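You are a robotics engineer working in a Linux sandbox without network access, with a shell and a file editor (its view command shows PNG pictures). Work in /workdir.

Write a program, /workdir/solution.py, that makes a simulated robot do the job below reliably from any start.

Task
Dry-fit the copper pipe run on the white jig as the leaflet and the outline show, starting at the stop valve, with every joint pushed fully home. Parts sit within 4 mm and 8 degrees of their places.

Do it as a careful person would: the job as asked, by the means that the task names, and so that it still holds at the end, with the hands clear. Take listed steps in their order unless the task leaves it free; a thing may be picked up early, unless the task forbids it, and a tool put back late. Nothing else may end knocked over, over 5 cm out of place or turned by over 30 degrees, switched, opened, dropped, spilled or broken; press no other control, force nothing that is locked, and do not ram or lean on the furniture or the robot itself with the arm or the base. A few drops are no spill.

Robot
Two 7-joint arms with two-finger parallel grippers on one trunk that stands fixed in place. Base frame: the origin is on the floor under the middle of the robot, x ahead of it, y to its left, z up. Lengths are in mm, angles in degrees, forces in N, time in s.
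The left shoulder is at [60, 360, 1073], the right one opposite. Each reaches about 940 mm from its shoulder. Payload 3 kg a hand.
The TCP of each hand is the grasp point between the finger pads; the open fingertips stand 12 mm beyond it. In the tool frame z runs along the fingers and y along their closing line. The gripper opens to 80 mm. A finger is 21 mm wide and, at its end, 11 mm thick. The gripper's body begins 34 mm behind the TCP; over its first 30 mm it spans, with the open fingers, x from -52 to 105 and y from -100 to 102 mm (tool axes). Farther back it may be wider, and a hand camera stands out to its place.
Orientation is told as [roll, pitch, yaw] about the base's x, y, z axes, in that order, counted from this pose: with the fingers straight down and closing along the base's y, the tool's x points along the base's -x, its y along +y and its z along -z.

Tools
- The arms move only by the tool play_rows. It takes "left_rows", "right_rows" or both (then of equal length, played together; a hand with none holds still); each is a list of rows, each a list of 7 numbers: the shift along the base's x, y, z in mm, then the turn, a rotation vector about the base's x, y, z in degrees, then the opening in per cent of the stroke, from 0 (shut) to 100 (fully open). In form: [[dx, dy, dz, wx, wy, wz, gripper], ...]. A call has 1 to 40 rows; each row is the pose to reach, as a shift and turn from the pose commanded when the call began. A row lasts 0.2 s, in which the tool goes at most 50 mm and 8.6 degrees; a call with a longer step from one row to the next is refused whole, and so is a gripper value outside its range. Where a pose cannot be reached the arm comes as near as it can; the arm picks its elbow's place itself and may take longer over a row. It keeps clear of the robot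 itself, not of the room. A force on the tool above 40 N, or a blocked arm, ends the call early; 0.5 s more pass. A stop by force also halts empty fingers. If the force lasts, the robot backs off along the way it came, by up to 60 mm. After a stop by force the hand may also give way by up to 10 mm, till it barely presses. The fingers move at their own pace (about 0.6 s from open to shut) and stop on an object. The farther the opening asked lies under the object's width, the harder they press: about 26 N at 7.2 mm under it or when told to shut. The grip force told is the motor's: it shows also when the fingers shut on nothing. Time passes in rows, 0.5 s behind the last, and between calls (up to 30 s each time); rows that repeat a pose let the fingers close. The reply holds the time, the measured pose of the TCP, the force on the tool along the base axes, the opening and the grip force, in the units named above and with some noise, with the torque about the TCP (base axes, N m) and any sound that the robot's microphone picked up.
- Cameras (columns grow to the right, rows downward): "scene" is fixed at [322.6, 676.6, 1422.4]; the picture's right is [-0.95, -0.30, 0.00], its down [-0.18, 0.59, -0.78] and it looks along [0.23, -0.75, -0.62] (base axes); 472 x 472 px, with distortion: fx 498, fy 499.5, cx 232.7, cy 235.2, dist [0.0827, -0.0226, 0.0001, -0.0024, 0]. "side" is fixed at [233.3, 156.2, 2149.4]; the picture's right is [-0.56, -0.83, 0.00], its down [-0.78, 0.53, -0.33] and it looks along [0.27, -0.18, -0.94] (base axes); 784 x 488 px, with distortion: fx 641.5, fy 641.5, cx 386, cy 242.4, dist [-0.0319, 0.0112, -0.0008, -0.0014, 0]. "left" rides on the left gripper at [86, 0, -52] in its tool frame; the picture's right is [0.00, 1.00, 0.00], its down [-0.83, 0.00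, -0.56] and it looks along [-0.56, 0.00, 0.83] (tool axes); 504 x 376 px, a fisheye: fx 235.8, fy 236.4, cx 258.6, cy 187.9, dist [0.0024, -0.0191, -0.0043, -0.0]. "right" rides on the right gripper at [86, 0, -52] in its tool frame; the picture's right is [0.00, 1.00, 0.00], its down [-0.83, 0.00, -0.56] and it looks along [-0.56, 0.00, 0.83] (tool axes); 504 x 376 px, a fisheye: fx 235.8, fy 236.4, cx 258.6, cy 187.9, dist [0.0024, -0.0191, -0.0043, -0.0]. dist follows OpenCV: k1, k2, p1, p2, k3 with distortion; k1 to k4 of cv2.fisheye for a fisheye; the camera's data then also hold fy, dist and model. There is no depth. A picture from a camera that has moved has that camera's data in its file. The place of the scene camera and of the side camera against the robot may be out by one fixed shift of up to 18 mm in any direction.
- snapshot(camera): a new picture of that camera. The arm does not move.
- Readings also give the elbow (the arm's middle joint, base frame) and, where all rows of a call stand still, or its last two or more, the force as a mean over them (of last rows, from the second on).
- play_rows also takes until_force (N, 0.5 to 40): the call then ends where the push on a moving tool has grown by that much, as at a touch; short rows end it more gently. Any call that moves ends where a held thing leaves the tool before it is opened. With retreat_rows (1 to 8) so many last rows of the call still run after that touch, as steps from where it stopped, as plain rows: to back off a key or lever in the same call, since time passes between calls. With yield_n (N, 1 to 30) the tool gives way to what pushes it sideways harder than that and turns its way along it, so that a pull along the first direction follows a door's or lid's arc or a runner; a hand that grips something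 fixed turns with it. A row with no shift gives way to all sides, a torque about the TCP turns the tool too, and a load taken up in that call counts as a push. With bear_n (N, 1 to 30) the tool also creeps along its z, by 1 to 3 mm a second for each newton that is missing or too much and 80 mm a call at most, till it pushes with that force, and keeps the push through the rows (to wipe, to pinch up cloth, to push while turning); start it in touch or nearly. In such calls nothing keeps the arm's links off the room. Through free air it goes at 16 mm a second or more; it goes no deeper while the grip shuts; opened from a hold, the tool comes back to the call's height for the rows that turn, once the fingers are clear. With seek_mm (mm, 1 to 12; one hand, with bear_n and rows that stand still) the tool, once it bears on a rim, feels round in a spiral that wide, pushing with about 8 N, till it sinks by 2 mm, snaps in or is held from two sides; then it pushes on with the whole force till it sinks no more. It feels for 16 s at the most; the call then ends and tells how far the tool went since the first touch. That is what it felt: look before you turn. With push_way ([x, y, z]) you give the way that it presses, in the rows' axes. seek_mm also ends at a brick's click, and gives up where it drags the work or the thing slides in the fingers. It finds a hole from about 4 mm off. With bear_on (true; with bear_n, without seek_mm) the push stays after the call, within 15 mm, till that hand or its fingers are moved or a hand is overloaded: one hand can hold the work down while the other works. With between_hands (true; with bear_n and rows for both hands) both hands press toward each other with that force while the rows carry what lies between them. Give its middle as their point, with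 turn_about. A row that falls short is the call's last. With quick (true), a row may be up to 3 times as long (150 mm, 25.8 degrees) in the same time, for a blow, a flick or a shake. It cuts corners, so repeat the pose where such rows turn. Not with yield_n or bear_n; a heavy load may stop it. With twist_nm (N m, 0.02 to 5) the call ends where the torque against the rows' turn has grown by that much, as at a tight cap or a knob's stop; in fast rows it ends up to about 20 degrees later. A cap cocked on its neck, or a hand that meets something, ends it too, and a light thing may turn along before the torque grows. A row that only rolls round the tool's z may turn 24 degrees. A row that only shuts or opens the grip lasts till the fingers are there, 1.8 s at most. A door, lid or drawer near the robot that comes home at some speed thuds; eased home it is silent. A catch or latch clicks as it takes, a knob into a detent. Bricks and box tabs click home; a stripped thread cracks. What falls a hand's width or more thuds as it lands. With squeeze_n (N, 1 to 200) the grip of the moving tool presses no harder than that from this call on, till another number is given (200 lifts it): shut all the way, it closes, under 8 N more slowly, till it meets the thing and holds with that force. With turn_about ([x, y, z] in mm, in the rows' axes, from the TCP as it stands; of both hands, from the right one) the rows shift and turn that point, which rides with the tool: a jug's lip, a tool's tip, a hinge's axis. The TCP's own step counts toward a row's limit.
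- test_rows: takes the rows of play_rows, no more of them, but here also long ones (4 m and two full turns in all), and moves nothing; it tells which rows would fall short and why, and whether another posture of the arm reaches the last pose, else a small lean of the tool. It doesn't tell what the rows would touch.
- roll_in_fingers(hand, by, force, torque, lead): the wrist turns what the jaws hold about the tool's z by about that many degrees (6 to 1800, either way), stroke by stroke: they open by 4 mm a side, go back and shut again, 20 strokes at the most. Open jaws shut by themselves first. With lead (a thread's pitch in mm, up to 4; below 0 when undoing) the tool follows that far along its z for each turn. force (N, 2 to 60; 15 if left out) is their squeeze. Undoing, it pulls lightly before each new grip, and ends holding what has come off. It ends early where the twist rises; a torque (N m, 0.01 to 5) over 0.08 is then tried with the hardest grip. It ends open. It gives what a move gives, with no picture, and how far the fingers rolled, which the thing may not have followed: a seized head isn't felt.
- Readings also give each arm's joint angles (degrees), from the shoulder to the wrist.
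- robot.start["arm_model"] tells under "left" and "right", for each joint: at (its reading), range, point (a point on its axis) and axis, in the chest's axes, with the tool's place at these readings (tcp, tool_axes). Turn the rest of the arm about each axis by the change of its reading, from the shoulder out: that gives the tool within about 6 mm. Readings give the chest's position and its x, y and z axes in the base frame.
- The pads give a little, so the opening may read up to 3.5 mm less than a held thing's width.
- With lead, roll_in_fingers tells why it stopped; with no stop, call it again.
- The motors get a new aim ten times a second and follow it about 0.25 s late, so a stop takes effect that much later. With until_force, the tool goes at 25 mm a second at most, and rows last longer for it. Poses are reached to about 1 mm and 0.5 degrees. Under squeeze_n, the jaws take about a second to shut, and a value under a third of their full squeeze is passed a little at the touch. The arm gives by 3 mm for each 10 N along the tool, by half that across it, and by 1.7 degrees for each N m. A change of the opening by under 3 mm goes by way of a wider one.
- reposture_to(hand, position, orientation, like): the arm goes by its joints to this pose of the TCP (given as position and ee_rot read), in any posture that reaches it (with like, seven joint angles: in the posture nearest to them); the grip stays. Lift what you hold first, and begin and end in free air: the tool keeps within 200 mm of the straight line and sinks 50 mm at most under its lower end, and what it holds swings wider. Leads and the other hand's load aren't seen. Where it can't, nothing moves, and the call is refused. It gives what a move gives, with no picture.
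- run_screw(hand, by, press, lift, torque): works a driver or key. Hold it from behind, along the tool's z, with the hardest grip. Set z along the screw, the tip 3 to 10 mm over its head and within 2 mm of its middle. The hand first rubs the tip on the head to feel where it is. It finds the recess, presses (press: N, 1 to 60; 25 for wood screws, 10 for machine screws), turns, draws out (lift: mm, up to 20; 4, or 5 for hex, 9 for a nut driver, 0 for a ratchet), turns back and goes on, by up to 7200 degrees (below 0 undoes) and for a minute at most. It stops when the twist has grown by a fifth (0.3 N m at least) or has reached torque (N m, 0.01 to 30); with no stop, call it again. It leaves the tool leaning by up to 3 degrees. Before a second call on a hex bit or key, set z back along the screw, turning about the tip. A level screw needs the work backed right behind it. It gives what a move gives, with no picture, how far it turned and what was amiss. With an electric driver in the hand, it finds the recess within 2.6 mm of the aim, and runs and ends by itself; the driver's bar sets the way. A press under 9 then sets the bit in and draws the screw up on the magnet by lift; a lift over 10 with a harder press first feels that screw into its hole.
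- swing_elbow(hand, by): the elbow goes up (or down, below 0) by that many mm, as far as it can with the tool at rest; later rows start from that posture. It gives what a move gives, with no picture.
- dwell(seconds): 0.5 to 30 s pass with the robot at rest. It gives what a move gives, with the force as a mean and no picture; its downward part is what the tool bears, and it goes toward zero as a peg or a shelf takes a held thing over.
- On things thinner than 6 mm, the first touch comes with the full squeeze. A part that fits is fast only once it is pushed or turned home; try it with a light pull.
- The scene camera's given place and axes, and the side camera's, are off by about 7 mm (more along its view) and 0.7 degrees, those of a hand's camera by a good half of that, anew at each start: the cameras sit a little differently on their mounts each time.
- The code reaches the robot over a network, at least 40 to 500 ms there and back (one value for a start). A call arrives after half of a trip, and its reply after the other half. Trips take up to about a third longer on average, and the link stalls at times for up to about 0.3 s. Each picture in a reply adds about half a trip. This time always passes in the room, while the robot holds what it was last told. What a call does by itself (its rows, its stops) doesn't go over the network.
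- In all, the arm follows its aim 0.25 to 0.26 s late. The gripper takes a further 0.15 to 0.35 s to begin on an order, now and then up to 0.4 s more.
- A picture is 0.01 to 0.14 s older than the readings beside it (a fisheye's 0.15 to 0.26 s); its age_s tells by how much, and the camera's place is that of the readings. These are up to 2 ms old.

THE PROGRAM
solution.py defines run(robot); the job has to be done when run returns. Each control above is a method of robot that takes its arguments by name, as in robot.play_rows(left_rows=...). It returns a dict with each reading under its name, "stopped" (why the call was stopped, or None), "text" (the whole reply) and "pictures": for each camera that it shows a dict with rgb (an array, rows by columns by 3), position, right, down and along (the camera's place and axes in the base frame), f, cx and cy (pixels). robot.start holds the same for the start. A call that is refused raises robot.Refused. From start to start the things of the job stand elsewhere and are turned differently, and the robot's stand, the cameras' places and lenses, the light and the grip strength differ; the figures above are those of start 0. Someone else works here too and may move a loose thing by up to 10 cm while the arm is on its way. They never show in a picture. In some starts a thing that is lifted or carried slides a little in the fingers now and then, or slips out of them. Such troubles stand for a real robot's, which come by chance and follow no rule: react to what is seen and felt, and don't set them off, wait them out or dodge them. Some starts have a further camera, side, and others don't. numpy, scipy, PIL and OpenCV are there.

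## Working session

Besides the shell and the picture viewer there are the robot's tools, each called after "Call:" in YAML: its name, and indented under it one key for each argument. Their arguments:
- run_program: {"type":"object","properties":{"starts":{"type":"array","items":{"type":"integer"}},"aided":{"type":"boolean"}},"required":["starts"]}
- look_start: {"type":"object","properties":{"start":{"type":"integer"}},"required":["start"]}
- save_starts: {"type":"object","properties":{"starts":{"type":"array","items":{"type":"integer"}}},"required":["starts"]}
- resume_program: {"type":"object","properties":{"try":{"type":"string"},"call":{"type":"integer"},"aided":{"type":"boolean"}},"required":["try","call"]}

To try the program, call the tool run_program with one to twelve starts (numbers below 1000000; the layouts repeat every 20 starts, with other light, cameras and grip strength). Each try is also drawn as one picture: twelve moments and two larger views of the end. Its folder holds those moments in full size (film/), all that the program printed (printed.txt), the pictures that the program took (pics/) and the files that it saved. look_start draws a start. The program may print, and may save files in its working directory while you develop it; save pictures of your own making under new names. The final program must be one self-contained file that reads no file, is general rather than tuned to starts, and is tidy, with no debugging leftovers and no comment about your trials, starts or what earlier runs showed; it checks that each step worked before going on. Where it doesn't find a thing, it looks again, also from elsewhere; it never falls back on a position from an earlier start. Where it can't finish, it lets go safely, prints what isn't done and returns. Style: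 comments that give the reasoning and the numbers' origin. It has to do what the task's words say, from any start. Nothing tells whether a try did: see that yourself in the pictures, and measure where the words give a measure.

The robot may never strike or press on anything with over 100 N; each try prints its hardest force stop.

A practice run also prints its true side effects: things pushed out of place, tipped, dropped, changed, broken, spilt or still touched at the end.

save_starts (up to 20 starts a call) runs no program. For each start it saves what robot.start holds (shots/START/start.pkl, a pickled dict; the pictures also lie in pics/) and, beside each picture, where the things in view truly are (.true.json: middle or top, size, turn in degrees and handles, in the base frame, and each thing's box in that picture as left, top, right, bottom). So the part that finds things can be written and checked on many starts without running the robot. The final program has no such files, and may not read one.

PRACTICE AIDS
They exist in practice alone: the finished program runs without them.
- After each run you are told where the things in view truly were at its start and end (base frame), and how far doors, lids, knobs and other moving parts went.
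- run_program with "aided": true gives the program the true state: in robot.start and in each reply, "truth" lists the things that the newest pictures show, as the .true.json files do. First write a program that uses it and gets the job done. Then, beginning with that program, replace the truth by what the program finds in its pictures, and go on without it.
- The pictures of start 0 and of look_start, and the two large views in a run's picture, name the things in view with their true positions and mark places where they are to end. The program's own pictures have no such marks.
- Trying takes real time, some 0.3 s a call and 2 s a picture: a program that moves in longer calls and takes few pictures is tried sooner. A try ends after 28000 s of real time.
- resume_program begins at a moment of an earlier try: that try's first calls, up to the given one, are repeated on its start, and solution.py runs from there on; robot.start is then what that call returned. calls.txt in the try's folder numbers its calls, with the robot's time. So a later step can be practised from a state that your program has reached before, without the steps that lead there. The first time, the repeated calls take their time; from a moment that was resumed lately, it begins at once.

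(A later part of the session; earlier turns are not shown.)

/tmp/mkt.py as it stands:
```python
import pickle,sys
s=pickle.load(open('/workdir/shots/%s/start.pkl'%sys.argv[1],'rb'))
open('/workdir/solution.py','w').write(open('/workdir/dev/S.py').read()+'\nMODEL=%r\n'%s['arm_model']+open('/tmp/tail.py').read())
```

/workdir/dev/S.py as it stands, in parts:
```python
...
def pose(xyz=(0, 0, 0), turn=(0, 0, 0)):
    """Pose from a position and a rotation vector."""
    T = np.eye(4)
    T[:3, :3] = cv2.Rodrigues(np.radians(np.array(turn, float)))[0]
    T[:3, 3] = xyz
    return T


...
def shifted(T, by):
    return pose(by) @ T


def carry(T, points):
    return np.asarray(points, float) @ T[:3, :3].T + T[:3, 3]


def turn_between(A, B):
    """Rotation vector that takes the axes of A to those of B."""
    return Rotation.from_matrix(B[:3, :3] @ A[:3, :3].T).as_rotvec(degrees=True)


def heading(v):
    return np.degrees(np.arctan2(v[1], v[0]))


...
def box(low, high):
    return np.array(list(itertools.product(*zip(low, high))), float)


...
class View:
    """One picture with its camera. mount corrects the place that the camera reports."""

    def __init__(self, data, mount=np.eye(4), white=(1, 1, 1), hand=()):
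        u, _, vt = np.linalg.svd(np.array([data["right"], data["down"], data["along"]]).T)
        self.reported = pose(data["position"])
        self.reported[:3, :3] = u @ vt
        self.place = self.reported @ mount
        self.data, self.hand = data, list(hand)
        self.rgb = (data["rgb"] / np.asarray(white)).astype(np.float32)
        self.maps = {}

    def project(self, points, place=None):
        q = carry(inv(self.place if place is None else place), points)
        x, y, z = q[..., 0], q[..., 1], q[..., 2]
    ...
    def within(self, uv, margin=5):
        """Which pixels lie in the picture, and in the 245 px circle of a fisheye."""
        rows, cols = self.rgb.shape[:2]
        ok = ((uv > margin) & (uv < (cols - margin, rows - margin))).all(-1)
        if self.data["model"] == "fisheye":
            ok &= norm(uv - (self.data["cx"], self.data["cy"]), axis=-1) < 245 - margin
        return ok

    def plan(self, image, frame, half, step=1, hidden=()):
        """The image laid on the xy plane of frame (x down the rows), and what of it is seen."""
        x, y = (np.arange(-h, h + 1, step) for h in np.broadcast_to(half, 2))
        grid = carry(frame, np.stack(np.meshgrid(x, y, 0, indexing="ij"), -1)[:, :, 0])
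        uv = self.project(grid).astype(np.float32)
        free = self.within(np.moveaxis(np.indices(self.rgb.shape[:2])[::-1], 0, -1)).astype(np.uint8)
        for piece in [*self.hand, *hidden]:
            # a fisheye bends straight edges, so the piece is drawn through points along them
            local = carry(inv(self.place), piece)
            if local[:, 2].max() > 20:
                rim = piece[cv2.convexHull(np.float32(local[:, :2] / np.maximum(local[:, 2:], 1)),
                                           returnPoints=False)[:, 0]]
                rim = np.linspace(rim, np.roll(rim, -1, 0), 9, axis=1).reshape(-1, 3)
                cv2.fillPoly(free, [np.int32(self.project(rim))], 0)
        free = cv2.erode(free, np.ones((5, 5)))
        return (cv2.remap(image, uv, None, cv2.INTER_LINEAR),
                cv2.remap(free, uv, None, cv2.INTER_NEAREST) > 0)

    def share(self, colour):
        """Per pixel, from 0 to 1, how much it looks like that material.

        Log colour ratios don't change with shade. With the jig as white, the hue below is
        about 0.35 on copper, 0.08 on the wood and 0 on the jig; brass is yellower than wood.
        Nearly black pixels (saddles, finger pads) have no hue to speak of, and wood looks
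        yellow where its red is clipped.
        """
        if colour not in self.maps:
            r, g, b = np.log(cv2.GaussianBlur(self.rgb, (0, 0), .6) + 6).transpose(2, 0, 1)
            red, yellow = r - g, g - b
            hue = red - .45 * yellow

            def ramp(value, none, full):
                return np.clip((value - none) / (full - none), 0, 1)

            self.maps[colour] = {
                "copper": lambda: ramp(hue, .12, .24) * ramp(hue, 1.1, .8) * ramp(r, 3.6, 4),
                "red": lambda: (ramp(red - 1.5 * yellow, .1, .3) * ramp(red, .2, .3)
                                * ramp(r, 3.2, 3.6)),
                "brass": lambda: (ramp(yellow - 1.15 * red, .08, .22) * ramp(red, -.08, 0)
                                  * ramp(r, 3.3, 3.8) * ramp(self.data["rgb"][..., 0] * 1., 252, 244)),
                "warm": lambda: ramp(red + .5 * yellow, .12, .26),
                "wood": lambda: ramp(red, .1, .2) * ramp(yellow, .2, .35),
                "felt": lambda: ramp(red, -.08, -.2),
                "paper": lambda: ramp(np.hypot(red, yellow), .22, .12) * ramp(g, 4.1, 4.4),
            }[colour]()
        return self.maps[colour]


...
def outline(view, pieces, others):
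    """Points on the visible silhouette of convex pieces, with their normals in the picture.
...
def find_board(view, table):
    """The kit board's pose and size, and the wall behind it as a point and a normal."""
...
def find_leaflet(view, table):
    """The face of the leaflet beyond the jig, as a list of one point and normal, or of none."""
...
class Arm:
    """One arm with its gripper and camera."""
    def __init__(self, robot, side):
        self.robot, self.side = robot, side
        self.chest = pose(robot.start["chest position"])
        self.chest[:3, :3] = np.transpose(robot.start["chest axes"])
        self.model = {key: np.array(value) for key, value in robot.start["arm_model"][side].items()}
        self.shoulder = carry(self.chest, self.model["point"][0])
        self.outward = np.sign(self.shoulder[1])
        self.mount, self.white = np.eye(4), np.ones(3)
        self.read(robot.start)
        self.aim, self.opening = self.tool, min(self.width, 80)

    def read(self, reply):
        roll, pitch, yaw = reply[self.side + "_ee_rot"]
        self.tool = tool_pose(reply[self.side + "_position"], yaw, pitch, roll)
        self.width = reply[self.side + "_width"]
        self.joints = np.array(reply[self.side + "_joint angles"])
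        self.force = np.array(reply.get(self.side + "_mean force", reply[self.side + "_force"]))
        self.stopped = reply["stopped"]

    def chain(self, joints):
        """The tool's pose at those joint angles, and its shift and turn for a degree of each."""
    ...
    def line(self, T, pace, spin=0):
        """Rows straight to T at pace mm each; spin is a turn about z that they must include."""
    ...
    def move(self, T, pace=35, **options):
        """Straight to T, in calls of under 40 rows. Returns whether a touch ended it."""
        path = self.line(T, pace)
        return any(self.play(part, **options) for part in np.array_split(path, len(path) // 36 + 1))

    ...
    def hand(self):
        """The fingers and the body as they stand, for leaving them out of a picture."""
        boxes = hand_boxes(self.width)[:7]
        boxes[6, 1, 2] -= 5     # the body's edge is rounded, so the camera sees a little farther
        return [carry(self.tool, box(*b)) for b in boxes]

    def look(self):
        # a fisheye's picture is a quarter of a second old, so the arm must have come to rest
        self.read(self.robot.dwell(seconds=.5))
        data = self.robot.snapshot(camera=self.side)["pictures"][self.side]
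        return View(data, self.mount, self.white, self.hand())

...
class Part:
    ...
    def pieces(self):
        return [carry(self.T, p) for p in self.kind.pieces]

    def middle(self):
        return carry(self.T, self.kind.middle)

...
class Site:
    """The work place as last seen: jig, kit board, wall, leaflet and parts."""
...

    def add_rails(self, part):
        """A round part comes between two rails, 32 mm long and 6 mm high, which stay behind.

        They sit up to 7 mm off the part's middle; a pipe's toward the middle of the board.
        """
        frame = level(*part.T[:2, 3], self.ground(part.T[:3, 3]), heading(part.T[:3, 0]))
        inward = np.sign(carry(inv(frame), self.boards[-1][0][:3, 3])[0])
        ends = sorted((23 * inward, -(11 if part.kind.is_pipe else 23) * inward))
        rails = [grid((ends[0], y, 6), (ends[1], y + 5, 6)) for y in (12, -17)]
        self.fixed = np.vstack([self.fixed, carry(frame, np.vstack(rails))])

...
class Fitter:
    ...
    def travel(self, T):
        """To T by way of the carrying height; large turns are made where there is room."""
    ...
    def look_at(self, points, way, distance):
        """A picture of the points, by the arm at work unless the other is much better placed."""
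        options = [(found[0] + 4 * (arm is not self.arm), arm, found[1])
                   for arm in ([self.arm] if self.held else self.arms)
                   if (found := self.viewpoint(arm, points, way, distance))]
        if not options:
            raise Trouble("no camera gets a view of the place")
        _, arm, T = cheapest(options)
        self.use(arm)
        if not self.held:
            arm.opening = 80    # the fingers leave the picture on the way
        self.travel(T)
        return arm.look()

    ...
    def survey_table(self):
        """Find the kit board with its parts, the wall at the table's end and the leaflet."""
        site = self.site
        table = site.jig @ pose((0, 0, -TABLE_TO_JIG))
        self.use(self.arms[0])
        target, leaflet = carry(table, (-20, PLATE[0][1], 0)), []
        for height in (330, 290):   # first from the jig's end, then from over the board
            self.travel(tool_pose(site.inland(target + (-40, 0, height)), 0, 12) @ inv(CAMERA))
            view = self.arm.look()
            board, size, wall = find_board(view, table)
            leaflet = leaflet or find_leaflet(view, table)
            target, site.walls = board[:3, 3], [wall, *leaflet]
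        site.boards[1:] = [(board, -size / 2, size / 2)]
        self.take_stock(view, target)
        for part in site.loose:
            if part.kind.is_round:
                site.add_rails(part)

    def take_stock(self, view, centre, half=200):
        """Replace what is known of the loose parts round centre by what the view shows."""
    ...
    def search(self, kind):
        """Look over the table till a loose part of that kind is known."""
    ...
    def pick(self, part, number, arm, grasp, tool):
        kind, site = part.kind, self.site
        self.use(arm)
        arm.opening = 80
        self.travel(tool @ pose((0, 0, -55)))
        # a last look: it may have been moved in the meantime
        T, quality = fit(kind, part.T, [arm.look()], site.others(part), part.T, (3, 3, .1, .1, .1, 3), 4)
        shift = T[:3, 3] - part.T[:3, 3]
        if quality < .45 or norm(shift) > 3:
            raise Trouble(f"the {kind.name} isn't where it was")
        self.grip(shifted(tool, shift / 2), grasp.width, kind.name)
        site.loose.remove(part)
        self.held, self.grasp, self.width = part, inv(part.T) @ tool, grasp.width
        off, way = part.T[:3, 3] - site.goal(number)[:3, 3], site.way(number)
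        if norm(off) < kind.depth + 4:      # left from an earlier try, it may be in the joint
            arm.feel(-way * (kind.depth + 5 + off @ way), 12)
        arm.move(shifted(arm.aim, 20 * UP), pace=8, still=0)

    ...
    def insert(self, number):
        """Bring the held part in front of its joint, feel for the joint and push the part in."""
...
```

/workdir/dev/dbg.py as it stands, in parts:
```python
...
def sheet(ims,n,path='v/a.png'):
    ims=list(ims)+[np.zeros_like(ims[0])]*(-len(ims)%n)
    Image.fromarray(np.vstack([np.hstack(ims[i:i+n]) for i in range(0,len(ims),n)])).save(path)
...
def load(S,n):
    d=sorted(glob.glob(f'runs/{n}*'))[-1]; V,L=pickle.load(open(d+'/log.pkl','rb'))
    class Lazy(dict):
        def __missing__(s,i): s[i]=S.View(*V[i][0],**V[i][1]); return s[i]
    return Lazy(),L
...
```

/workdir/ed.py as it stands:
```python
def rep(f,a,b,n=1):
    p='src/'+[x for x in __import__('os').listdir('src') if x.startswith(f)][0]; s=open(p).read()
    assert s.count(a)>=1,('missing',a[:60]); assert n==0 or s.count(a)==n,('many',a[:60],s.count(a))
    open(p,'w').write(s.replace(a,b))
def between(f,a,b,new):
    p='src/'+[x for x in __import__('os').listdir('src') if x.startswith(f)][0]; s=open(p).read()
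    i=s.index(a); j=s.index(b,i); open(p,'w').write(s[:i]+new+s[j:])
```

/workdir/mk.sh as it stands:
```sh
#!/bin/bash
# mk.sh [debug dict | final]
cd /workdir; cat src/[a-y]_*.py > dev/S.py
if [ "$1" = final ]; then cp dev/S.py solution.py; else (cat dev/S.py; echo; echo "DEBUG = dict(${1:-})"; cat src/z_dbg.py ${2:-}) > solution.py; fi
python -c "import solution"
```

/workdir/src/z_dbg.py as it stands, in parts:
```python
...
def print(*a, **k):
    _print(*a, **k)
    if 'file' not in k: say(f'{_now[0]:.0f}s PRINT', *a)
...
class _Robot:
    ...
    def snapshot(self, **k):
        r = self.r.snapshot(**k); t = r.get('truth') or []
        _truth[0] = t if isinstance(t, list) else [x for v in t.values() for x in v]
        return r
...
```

View /workdir/v/a.png

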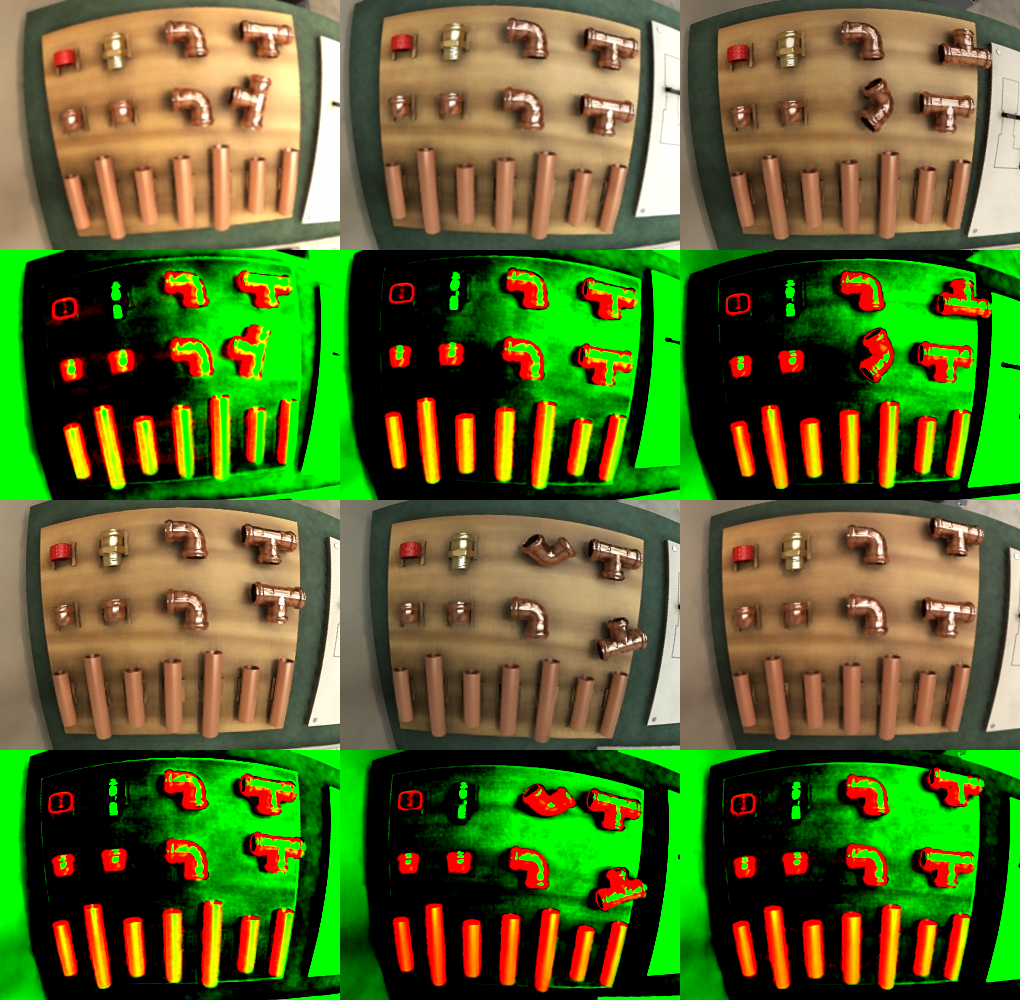

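```bash
cd /workdir; python - <<'E'
from ed import *
rep('c_see','''    """One picture with its camera. mount corrects the place that the camera reports."""

    def __init__(self, data, mount=np.eye(4), white=(1, 1, 1), hand=()):''','''    """One picture with its camera. mount corrects the place that the camera reports.

    hand holds the pieces of the hand that are in sight, board the kit board's corners.
    """

    def __init__(self, data, mount=np.eye(4), white=(1, 1, 1), hand=(), board=()):''')
rep('c_see','self.data, self.hand = data, list(hand)','self.data, self.hand, self.board = data, list(hand), list(board)')
between('c_see','    def plan(self, image','    def share(','''    def covered(self, pieces):
        """The pixels that those convex pieces cover."""
        mask = np.zeros(self.rgb.shape[:2], np.uint8)
        for piece in pieces:
            # a fisheye bends straight edges, so the piece is drawn through points along them
            local = carry(inv(self.place), piece)
            if local[:, 2].max() > 20:
                rim = piece[cv2.convexHull(np.float32(local[:, :2] / np.maximum(local[:, 2:], 1)),
                                           returnPoints=False)[:, 0]]
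                rim = np.linspace(rim, np.roll(rim, -1, 0), 9, axis=1).reshape(-1, 3)
                cv2.fillPoly(mask, [np.int32(self.project(rim))], 1)
        return mask > 0

    def plan(self, image, frame, half, step=1, hidden=()):
        """The image laid on the xy plane of frame (x down the rows), and what of it is seen."""
        x, y = (np.arange(-h, h + 1, step) for h in np.broadcast_to(half, 2))
        grid = carry(frame, np.stack(np.meshgrid(x, y, 0, indexing="ij"), -1)[:, :, 0])
        uv = self.project(grid).astype(np.float32)
        free = self.within(np.moveaxis(np.indices(self.rgb.shape[:2])[::-1], 0, -1))
        free = cv2.erode(np.uint8(free & ~self.covered([*self.hand, *hidden])), np.ones((5, 5)))
        return (cv2.remap(image, uv, None, cv2.INTER_LINEAR),
                cv2.remap(free, uv, None, cv2.INTER_NEAREST) > 0)

''')
rep('c_see','''            self.maps[colour] = {
                "copper": lambda: ramp(hue, .12, .24) * ramp(hue, 1.1, .8) * ramp(r, 3.6, 4),
''','''            def copper():   # over the wood, which is yellower, its white gleam counts too
                plain = ramp(hue, .12, .24) * ramp(hue, 1.1, .8) * ramp(r, 3.6, 4)
                near = cv2.dilate(np.uint8(plain > .8), np.ones((15, 15)))
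                near &= self.covered(self.board) & ~self.covered(self.hand)
                return np.maximum(plain, near * ramp(yellow, .2, .14) * ramp(g, 4.7, 5))

            self.maps[colour] = {
                "copper": copper,
''')
rep('e_arm','        self.mount, self.white = np.eye(4), np.ones(3)\n','        self.mount, self.white = np.eye(4), np.ones(3)\n',1)
rep('e_arm','    def look(self):','    def look(self, board=()):')
rep('e_arm','self.white, self.hand())','self.white, self.hand(), board)')
rep('f_site','''    def add_rails(''','''    def kit(self):
        """The kit board's corners, if it is known, a little wider for parts on its edge."""
        return [carry(frame, box((*(low - 10), 0), (*(high + 10), 0))) for frame, low, high in self.boards[1:]]

    def add_rails(''')
rep('h_job','''        self.travel(T)
        return arm.look()''','''        self.travel(T)
        return arm.look(self.site.kit())''')
rep('h_job','[arm.look()], site.others','[arm.look(site.kit())], site.others')
rep('h_job','''        site.boards[1:] = [(board, -size / 2, size / 2)]
''','''        site.boards[1:] = [(board, -size / 2, size / 2)]
        view.board = site.kit()
        view.maps.clear()
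''')
E
./mk.sh; cat > dev/t1.py <<'E'
import sys;sys.path.insert(0,'dev')
import S,re,json,time; from dbg import *
S.note=lambda *a:None
def truth(k):
    out={}
    for f in glob.glob(f'shots/{k%20}/**/*.true.json',recursive=True):
        d=json.load(open(f)); d=[v for v in d.values() if isinstance(v,list) and v and isinstance(v[0],dict)][0] if isinstance(d,dict) else d
        for t in d:
            if 'centre' in t: out[t['name']+str(t['centre'])]=t
    return list(out.values())
def site_of(run):
    V,L=load(S,run); t=open(f'runs/{run}/trace.txt').read()
    i=int(re.search(r"take_stock \S+ \d+ v (\d+)",t).group(1)); v=V[i]
    jig=[e for e in L if e['who']=='cal'][0]['r'][0]; f=S.Fitter.__new__(S.Fitter); f.site=site=S.Site(jig); table=jig@S.pose((0,0,-12))
    board,size,wall=S.find_board(v,table); site.walls=[wall,*(S.find_leaflet(V[i-1],table) or S.find_leaflet(v,table))]; site.boards[1:]=[(board,-size/2,size/2)]
    v.board=site.kit(); v.maps.clear()
    return f,v,V,L
if __name__=='__main__':
  for run in sys.argv[1:]:
    f,v,V,L=site_of(run); t0=time.time(); f.take_stock(v,f.site.boards[1][0][:3,3]); tr=truth(int(run.split('start')[1])); bad=[]; errs=[]
    for p in f.site.loose:
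        key=p.kind.name.split()[0] if p.kind.is_pipe else p.kind.name.split()[-1]
        t=min((t for t in tr if key in t['name'].split()),key=lambda t:np.linalg.norm(t['centre']-p.middle()))
        e=np.linalg.norm(t['centre']-p.middle()); a=abs((S.heading(p.T[:3,0])-t['yaw']+45)%90-45); errs.append(e)
        if e>3.5 or (a>4 and not p.kind.is_small): bad.append((p.kind.name,round(e),round(a)))
    print(run,len(f.site.loose),'med',round(np.median(errs),1),bad,round(time.time()-t0),'s')
E
python dev/t1.py 021_start{3,4,8,18,19} 016_start{0,3,4,19}
```

```text
021_start3 13 med 1.4 [('tee', 15, 1), ('short pipe', 56, 0), ('tee', 16, 0)] 11 s
021_start4 15 med 1.2 [] 10 s
021_start8 15 med 1.1 [('elbow', 5, 0)] 10 s
021_start18 15 med 1.1 [] 10 s
021_start19 15 med 1.5 [('elbow', 5, 1)] 9 s
016_start0 15 med 1.5 [] 9 s
016_start3 15 med 1.2 [('medium pipe', 4, 1), ('short pipe', 7, 1)] 9 s
016_start4 15 med 1.1 [] 10 s
016_start19 15 med 1.5 [('elbow', 5, 2)] 9 s
```

```bash
cd /workdir; cat > dev/t2.py <<'E'
from t1 import *
ims=[]
for run in sys.argv[1:]:
    f,v,V,L=site_of(run); f.take_stock(v,f.site.boards[1][0][:3,3]); k=2
    im=cv2.resize(v.data['rgb'][:260,90:430],None,fx=k,fy=k,interpolation=cv2.INTER_CUBIC); m=cv2.resize(np.repeat((v.share('copper')[:260,90:430]*255).astype(np.uint8)[...,None],3,2),None,fx=k,fy=k)
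    for p in f.site.loose:
        for uv in (S.outline(v,p.pieces(),[])[1]-(90,0)+.25)*k: cv2.circle(m,tuple(np.int32(uv).tolist()),1,(255,0,0),-1)
    ims.append(np.vstack([im,m])); print(run,(v.data['rgb'][100,200]/v.rgb[100,200]).round(2),np.median(v.data['rgb'][60:110,130:330].reshape(-1,3),0),v.place[:3,3].round())
sheet(ims,2)
E
python dev/t2.py 021_start3 016_start3; grep survey_jig runs/0{16,21}_start3/trace.txt
```

```text
021_start3 [1.08 1.   0.84] [207. 146.  85.] [ 509. -470. 1050.]
016_start3 [1.07 1.   0.86] [166. 115.  66.] [ 505. -466. 1048.]
runs/016_start3/trace.txt:118s survey_jig [9] [561.4 10.8 751.7 0.0 0.0 0.0] [-6.5 1.9 -3.0 -0.1 0.0 0.3] [1.07, 1.0, 0.86] [-1.8 4.0 -2.2 -0.3 0.4 -0.1] [1.11, 1.0, 0.83]
runs/021_start3/trace.txt:145s survey_jig [9] [561.6 10.7 752.2 0.0 0.0 0.0] [-6.6 2.1 -3.4 -0.1 0.0 0.3] [1.08, 1.0, 0.84] [-1.8 4.7 -2.7 -0.1 0.4 -0.0] [1.11, 1.0, 0.83]
```

View /workdir/v/a.png

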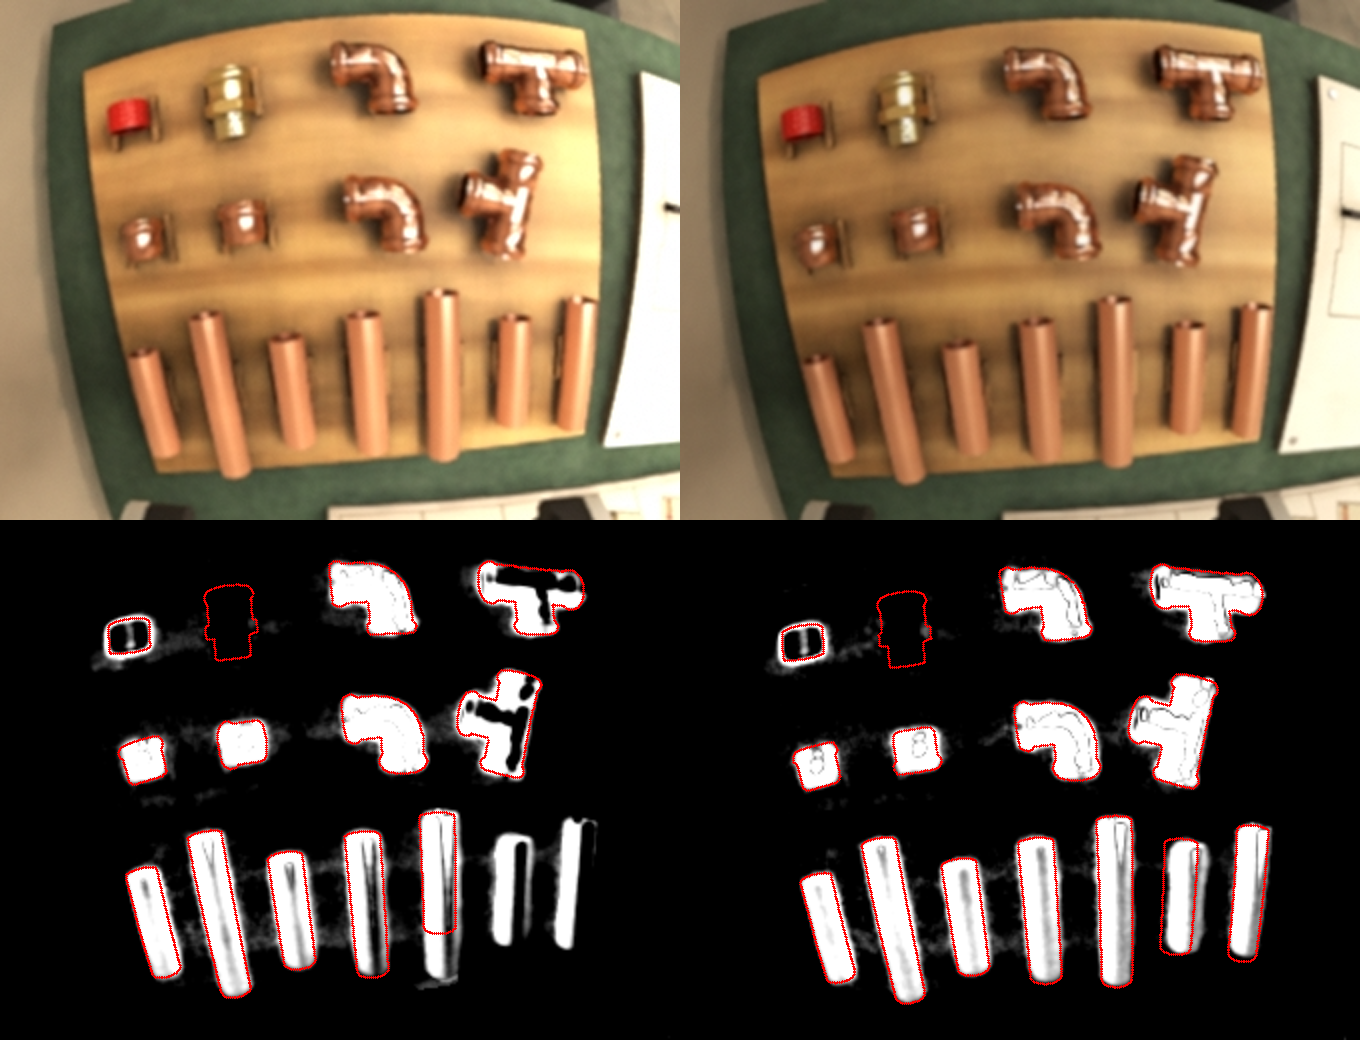

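```bash
cd /workdir; awk '$2>148 && $2<176' runs/021_start3/calls.txt | grep -n snap; cat > /tmp/tail.py <<'E'
def run(robot):
    st = robot.start
    st['arm_model'] = MODEL
    arm = Arm(robot, 'right')
    def snap(tag):
        r = robot.snapshot(camera='right'); a = r['pictures']['right']['rgb']
        print(tag, r['time'], np.median(a[60:110, 130:330].reshape(-1, 3), 0), a[40:330, 80:430].mean().round(), (a[..., 0] > 250).mean().round(3))
    for k in range(3): snap('now')
    for k in range(2): robot.dwell(seconds=3); snap('wait')
    home = arm.aim
    arm.move(shifted(home, (60, 300, -100))); robot.dwell(seconds=.5)
    for k in range(2): snap('jig')
    robot.dwell(seconds=3); snap('jig wait')
    arm.move(home); robot.dwell(seconds=.5)
    for k in range(3): snap('back')
    robot.dwell(seconds=3); snap('wait')
E
python /tmp/mkt.py 3
```

```text
12:100 170.1 s snapshot
15:103 174.2 s snapshot
```

Call:
resume_program:
  try: "021_start3"
  call: 103

```text
start 3: the program crashed; ended at 170 s after 1 calls; force stops 0; side effects: none; picture: runs/022_start3/film.png
truly, at the start (base frame, mm): medium copper pipe middle [632.0, -449.0, 765.0], turned -85.0 degrees; beaded copper tee middle [511.0, -371.0, 769.0], turned 170.0 degrees; medium copper pipe middle [619.0, -300.0, 765.0], turned -85.0 degrees; beaded copper tee middle [429.0, -348.0, 769.0], turned -85.0 degrees; short copper pipe middle [645.0, -599.0, 765.0], turned -85.0 degrees; beaded copper elbow middle [520.0, -440.0, 769.0], turned -85.0 degrees; long copper pipe middle [641.0, -549.0, 765.0], turned -85.0 degrees; copper stop end middle [526.0, -525.0, 769.0], turned -85.0 degrees; short copper pipe middle [624.0, -350.0, 765.0], turned -85.0 degrees; beaded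 copper elbow middle [438.0, -447.0, 769.0], turned -85.0 degrees; long copper pipe middle [628.0, -399.0, 765.0], turned -85.0 degrees; copper stop end middle [532.0, -590.0, 769.0], turned -85.0 degrees; short copper pipe middle [637.0, -499.0, 765.0], turned -85.0 degrees; brass tap adaptor middle [453.0, -531.0, 768.0], turned -85.0 degrees; thread cap middle [452.0, -597.0, 767.0], turned -85.0 degrees; copper kit board middle [545.0, -457.0, 750.0], turned -85.0 degrees
truly, at the end (base frame, mm): medium copper pipe middle [632.0, -449.0, 765.0], turned -85.0 degrees; beaded copper tee middle [511.0, -371.0, 769.0], turned 170.0 degrees; medium copper pipe middle [619.0, -300.0, 765.0], turned -85.0 degrees; beaded copper tee middle [429.0, -348.0, 769.0], turned -85.0 degrees; short copper pipe middle [645.0, -599.0, 765.0], turned -85.0 degrees; beaded copper elbow middle [520.0, -440.0, 769.0], turned -85.0 degrees; long copper pipe middle [641.0, -549.0, 765.0], turned -85.0 degrees; copper stop end middle [526.0, -525.0, 769.0], turned -85.0 degrees; short copper pipe middle [624.0, -350.0, 765.0], turned -85.0 degrees; beaded copper elbow middle [438.0, -447.0, 769.0], turned -85.0 degrees; long copper pipe middle [628.0, -399.0, 765.0], turned -85.0 degrees; copper stop end middle [532.0, -590.0, 769.0], turned -85.0 degrees; short copper pipe middle [637.0, -499.0, 765.0], turned -85.0 degrees; brass tap adaptor middle [453.0, -531.0, 768.0], turned -85.0 degrees; thread cap middle [452.0, -597.0, 767.0], turned -85.0 degrees; copper kit board middle [545.0, -457.0, 750.0], turned -85.0 degrees
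Traceback (most recent call last):
  File "solution.py", line 1834, in run
    for k in range(3): snap('now')
                       ~~~~^^^^^^^
  File "solution.py", line 1833, in snap
    print(tag, r['time'], np.median(a[60:110, 130:330].reshape(-1, 3), 0), a[40:330, 80:430].mean().round(), (a[..., 0] > 250).mean().round(3))
               ~^^^^^^^^
KeyError: 'time'
```

```bash
cd /workdir; sed -i "s/r\['time'\], //" /tmp/tail.py; python /tmp/mkt.py 3
```

```text
(no output)
```

Call:
resume_program:
  try: "021_start3"
  call: 103

```text
start 3: the program ran to its end; ended at 198 s after 20 calls; force stops 0; side effects: none; picture: runs/023_start3/film.png
truly, at the start (base frame, mm): medium copper pipe middle [632.0, -449.0, 765.0], turned -85.0 degrees; beaded copper tee middle [511.0, -371.0, 769.0], turned 170.0 degrees; medium copper pipe middle [619.0, -300.0, 765.0], turned -85.0 degrees; beaded copper tee middle [429.0, -348.0, 769.0], turned -85.0 degrees; short copper pipe middle [645.0, -599.0, 765.0], turned -85.0 degrees; beaded copper elbow middle [520.0, -440.0, 769.0], turned -85.0 degrees; long copper pipe middle [641.0, -549.0, 765.0], turned -85.0 degrees; copper stop end middle [526.0, -525.0, 769.0], turned -85.0 degrees; short copper pipe middle [624.0, -350.0, 765.0], turned -85.0 degrees; beaded copper elbow middle [438.0, -447.0, 769.0], turned -85.0 degrees; long copper pipe middle [628.0, -399.0, 765.0], turned -85.0 degrees; copper stop end middle [532.0, -590.0, 769.0], turned -85.0 degrees; short copper pipe middle [637.0, -499.0, 765.0], turned -85.0 degrees; brass tap adaptor middle [453.0, -531.0, 768.0], turned -85.0 degrees; thread cap middle [452.0, -597.0, 767.0], turned -85.0 degrees; copper kit board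 middle [545.0, -457.0, 750.0], turned -85.0 degrees
truly, at the end (base frame, mm): medium copper pipe middle [632.0, -449.0, 765.0], turned -85.0 degrees; beaded copper tee middle [511.0, -371.0, 769.0], turned 170.0 degrees; medium copper pipe middle [619.0, -300.0, 765.0], turned -85.0 degrees; beaded copper tee middle [429.0, -348.0, 769.0], turned -85.0 degrees; short copper pipe middle [645.0, -599.0, 765.0], turned -85.0 degrees; beaded copper elbow middle [520.0, -440.0, 769.0], turned -85.0 degrees; long copper pipe middle [641.0, -549.0, 765.0], turned -85.0 degrees; copper stop end middle [526.0, -525.0, 769.0], turned -85.0 degrees; short copper pipe middle [624.0, -350.0, 765.0], turned -85.0 degrees; beaded copper elbow middle [438.0, -447.0, 769.0], turned -85.0 degrees; long copper pipe middle [628.0, -399.0, 765.0], turned -85.0 degrees; copper stop end middle [532.0, -590.0, 769.0], turned -85.0 degrees; short copper pipe middle [637.0, -499.0, 765.0], turned -85.0 degrees; brass tap adaptor middle [453.0, -531.0, 768.0], turned -85.0 degrees; thread cap middle [452.0, -597.0, 767.0], turned -85.0 degrees; copper kit board middle [545.0, -457.0, 750.0], turned -85.0 degrees
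now [185. 128.  75.] 126.0 0.13
now [172. 119.  69.] 117.0 0.095
now [161. 111.  64.] 110.0 0.076
wait [179. 124.  72.] 122.0 0.114
wait [165. 114.  66.] 113.0 0.083
jig [242. 225. 192.] 161.0 0.229
jig [240. 223. 190.] 160.0 0.215
jig wait [243. 226. 192.] 162.0 0.234
back [172. 120.  69.] 117.0 0.095
back [170. 118.  68.] 115.0 0.09
back [171. 119.  68.] 115.0 0.092
wait [165. 115.  66.] 112.0 0.082
```

```bash
cd /workdir; cat > dev/k1.py <<'E'
import sys;sys.path.insert(0,'dev')
import S,pickle; import numpy as np
class R: start=pickle.load(open('shots/0/start.pkl','rb'))
arm=S.Arm(R,'left')
Q=np.array([[46,80,2,27,-24,58,-118],[32,42,12,90,-43,43,-74],[27,22,8,117,-37,39,-52],[21,4,4,137,-28,37,-39],[14,-13,-3,151,-19,40,-32],[3,-26,-12,157,-15,47,-26],[-10,-30,-22,152,-13,57,-22]],float)
pairs=list(zip(Q,Q[1:]))+[(np.array([33,70,18,56,-40,29,-145.]),np.array([30,49,13,89,-47,17,-132.])),(np.array([27,32,0,110,22,51,41.]),np.array([10,-22,-16,153,-8,49,0.]))]
for a,b in pairs:
    arm.aim=arm.chain(a)[0]; q=a.copy()
    for T in arm.line(arm.chain(b)[0],15):
        for _ in range(2):
            P,J=arm.chain(q); q=q+np.linalg.pinv(J)@np.r_[(T-P)[:3,3],S.turn_between(P,T)]
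    print(b,(q-b).round())
E
python dev/k1.py
```

```text
[ 32.  42.  12.  90. -43.  43. -74.] [-16516.  10025.  -4875.   2311.  31218.  -3787.   9293.]
[ 27.  22.   8. 117. -37.  39. -52.] [-0.  0.  0. -0. -0.  0.  0.]
[ 21.   4.   4. 137. -28.  37. -39.] [ 0. -0. -0.  0.  0. -0. -0.]
[ 14. -13.  -3. 151. -19.  40. -32.] [ 0. -0. -0. -0. -0.  0.  0.]
[  3. -26. -12. 157. -15.  47. -26.] [ 0. -0. -0. -0. -0.  0.  0.]
[-10. -30. -22. 152. -13.  57. -22.] [ 0. -0. -0. -0. -0.  0.  0.]
[  30.   49.   13.   89.  -47.   17. -132.] [ 0. -0. -0.  0.  0. -0. -0.]
[ 10. -22. -16. 153.  -8.  49.   0.] [ 1. -0. -1. -0. -0.  0.  0.]
```

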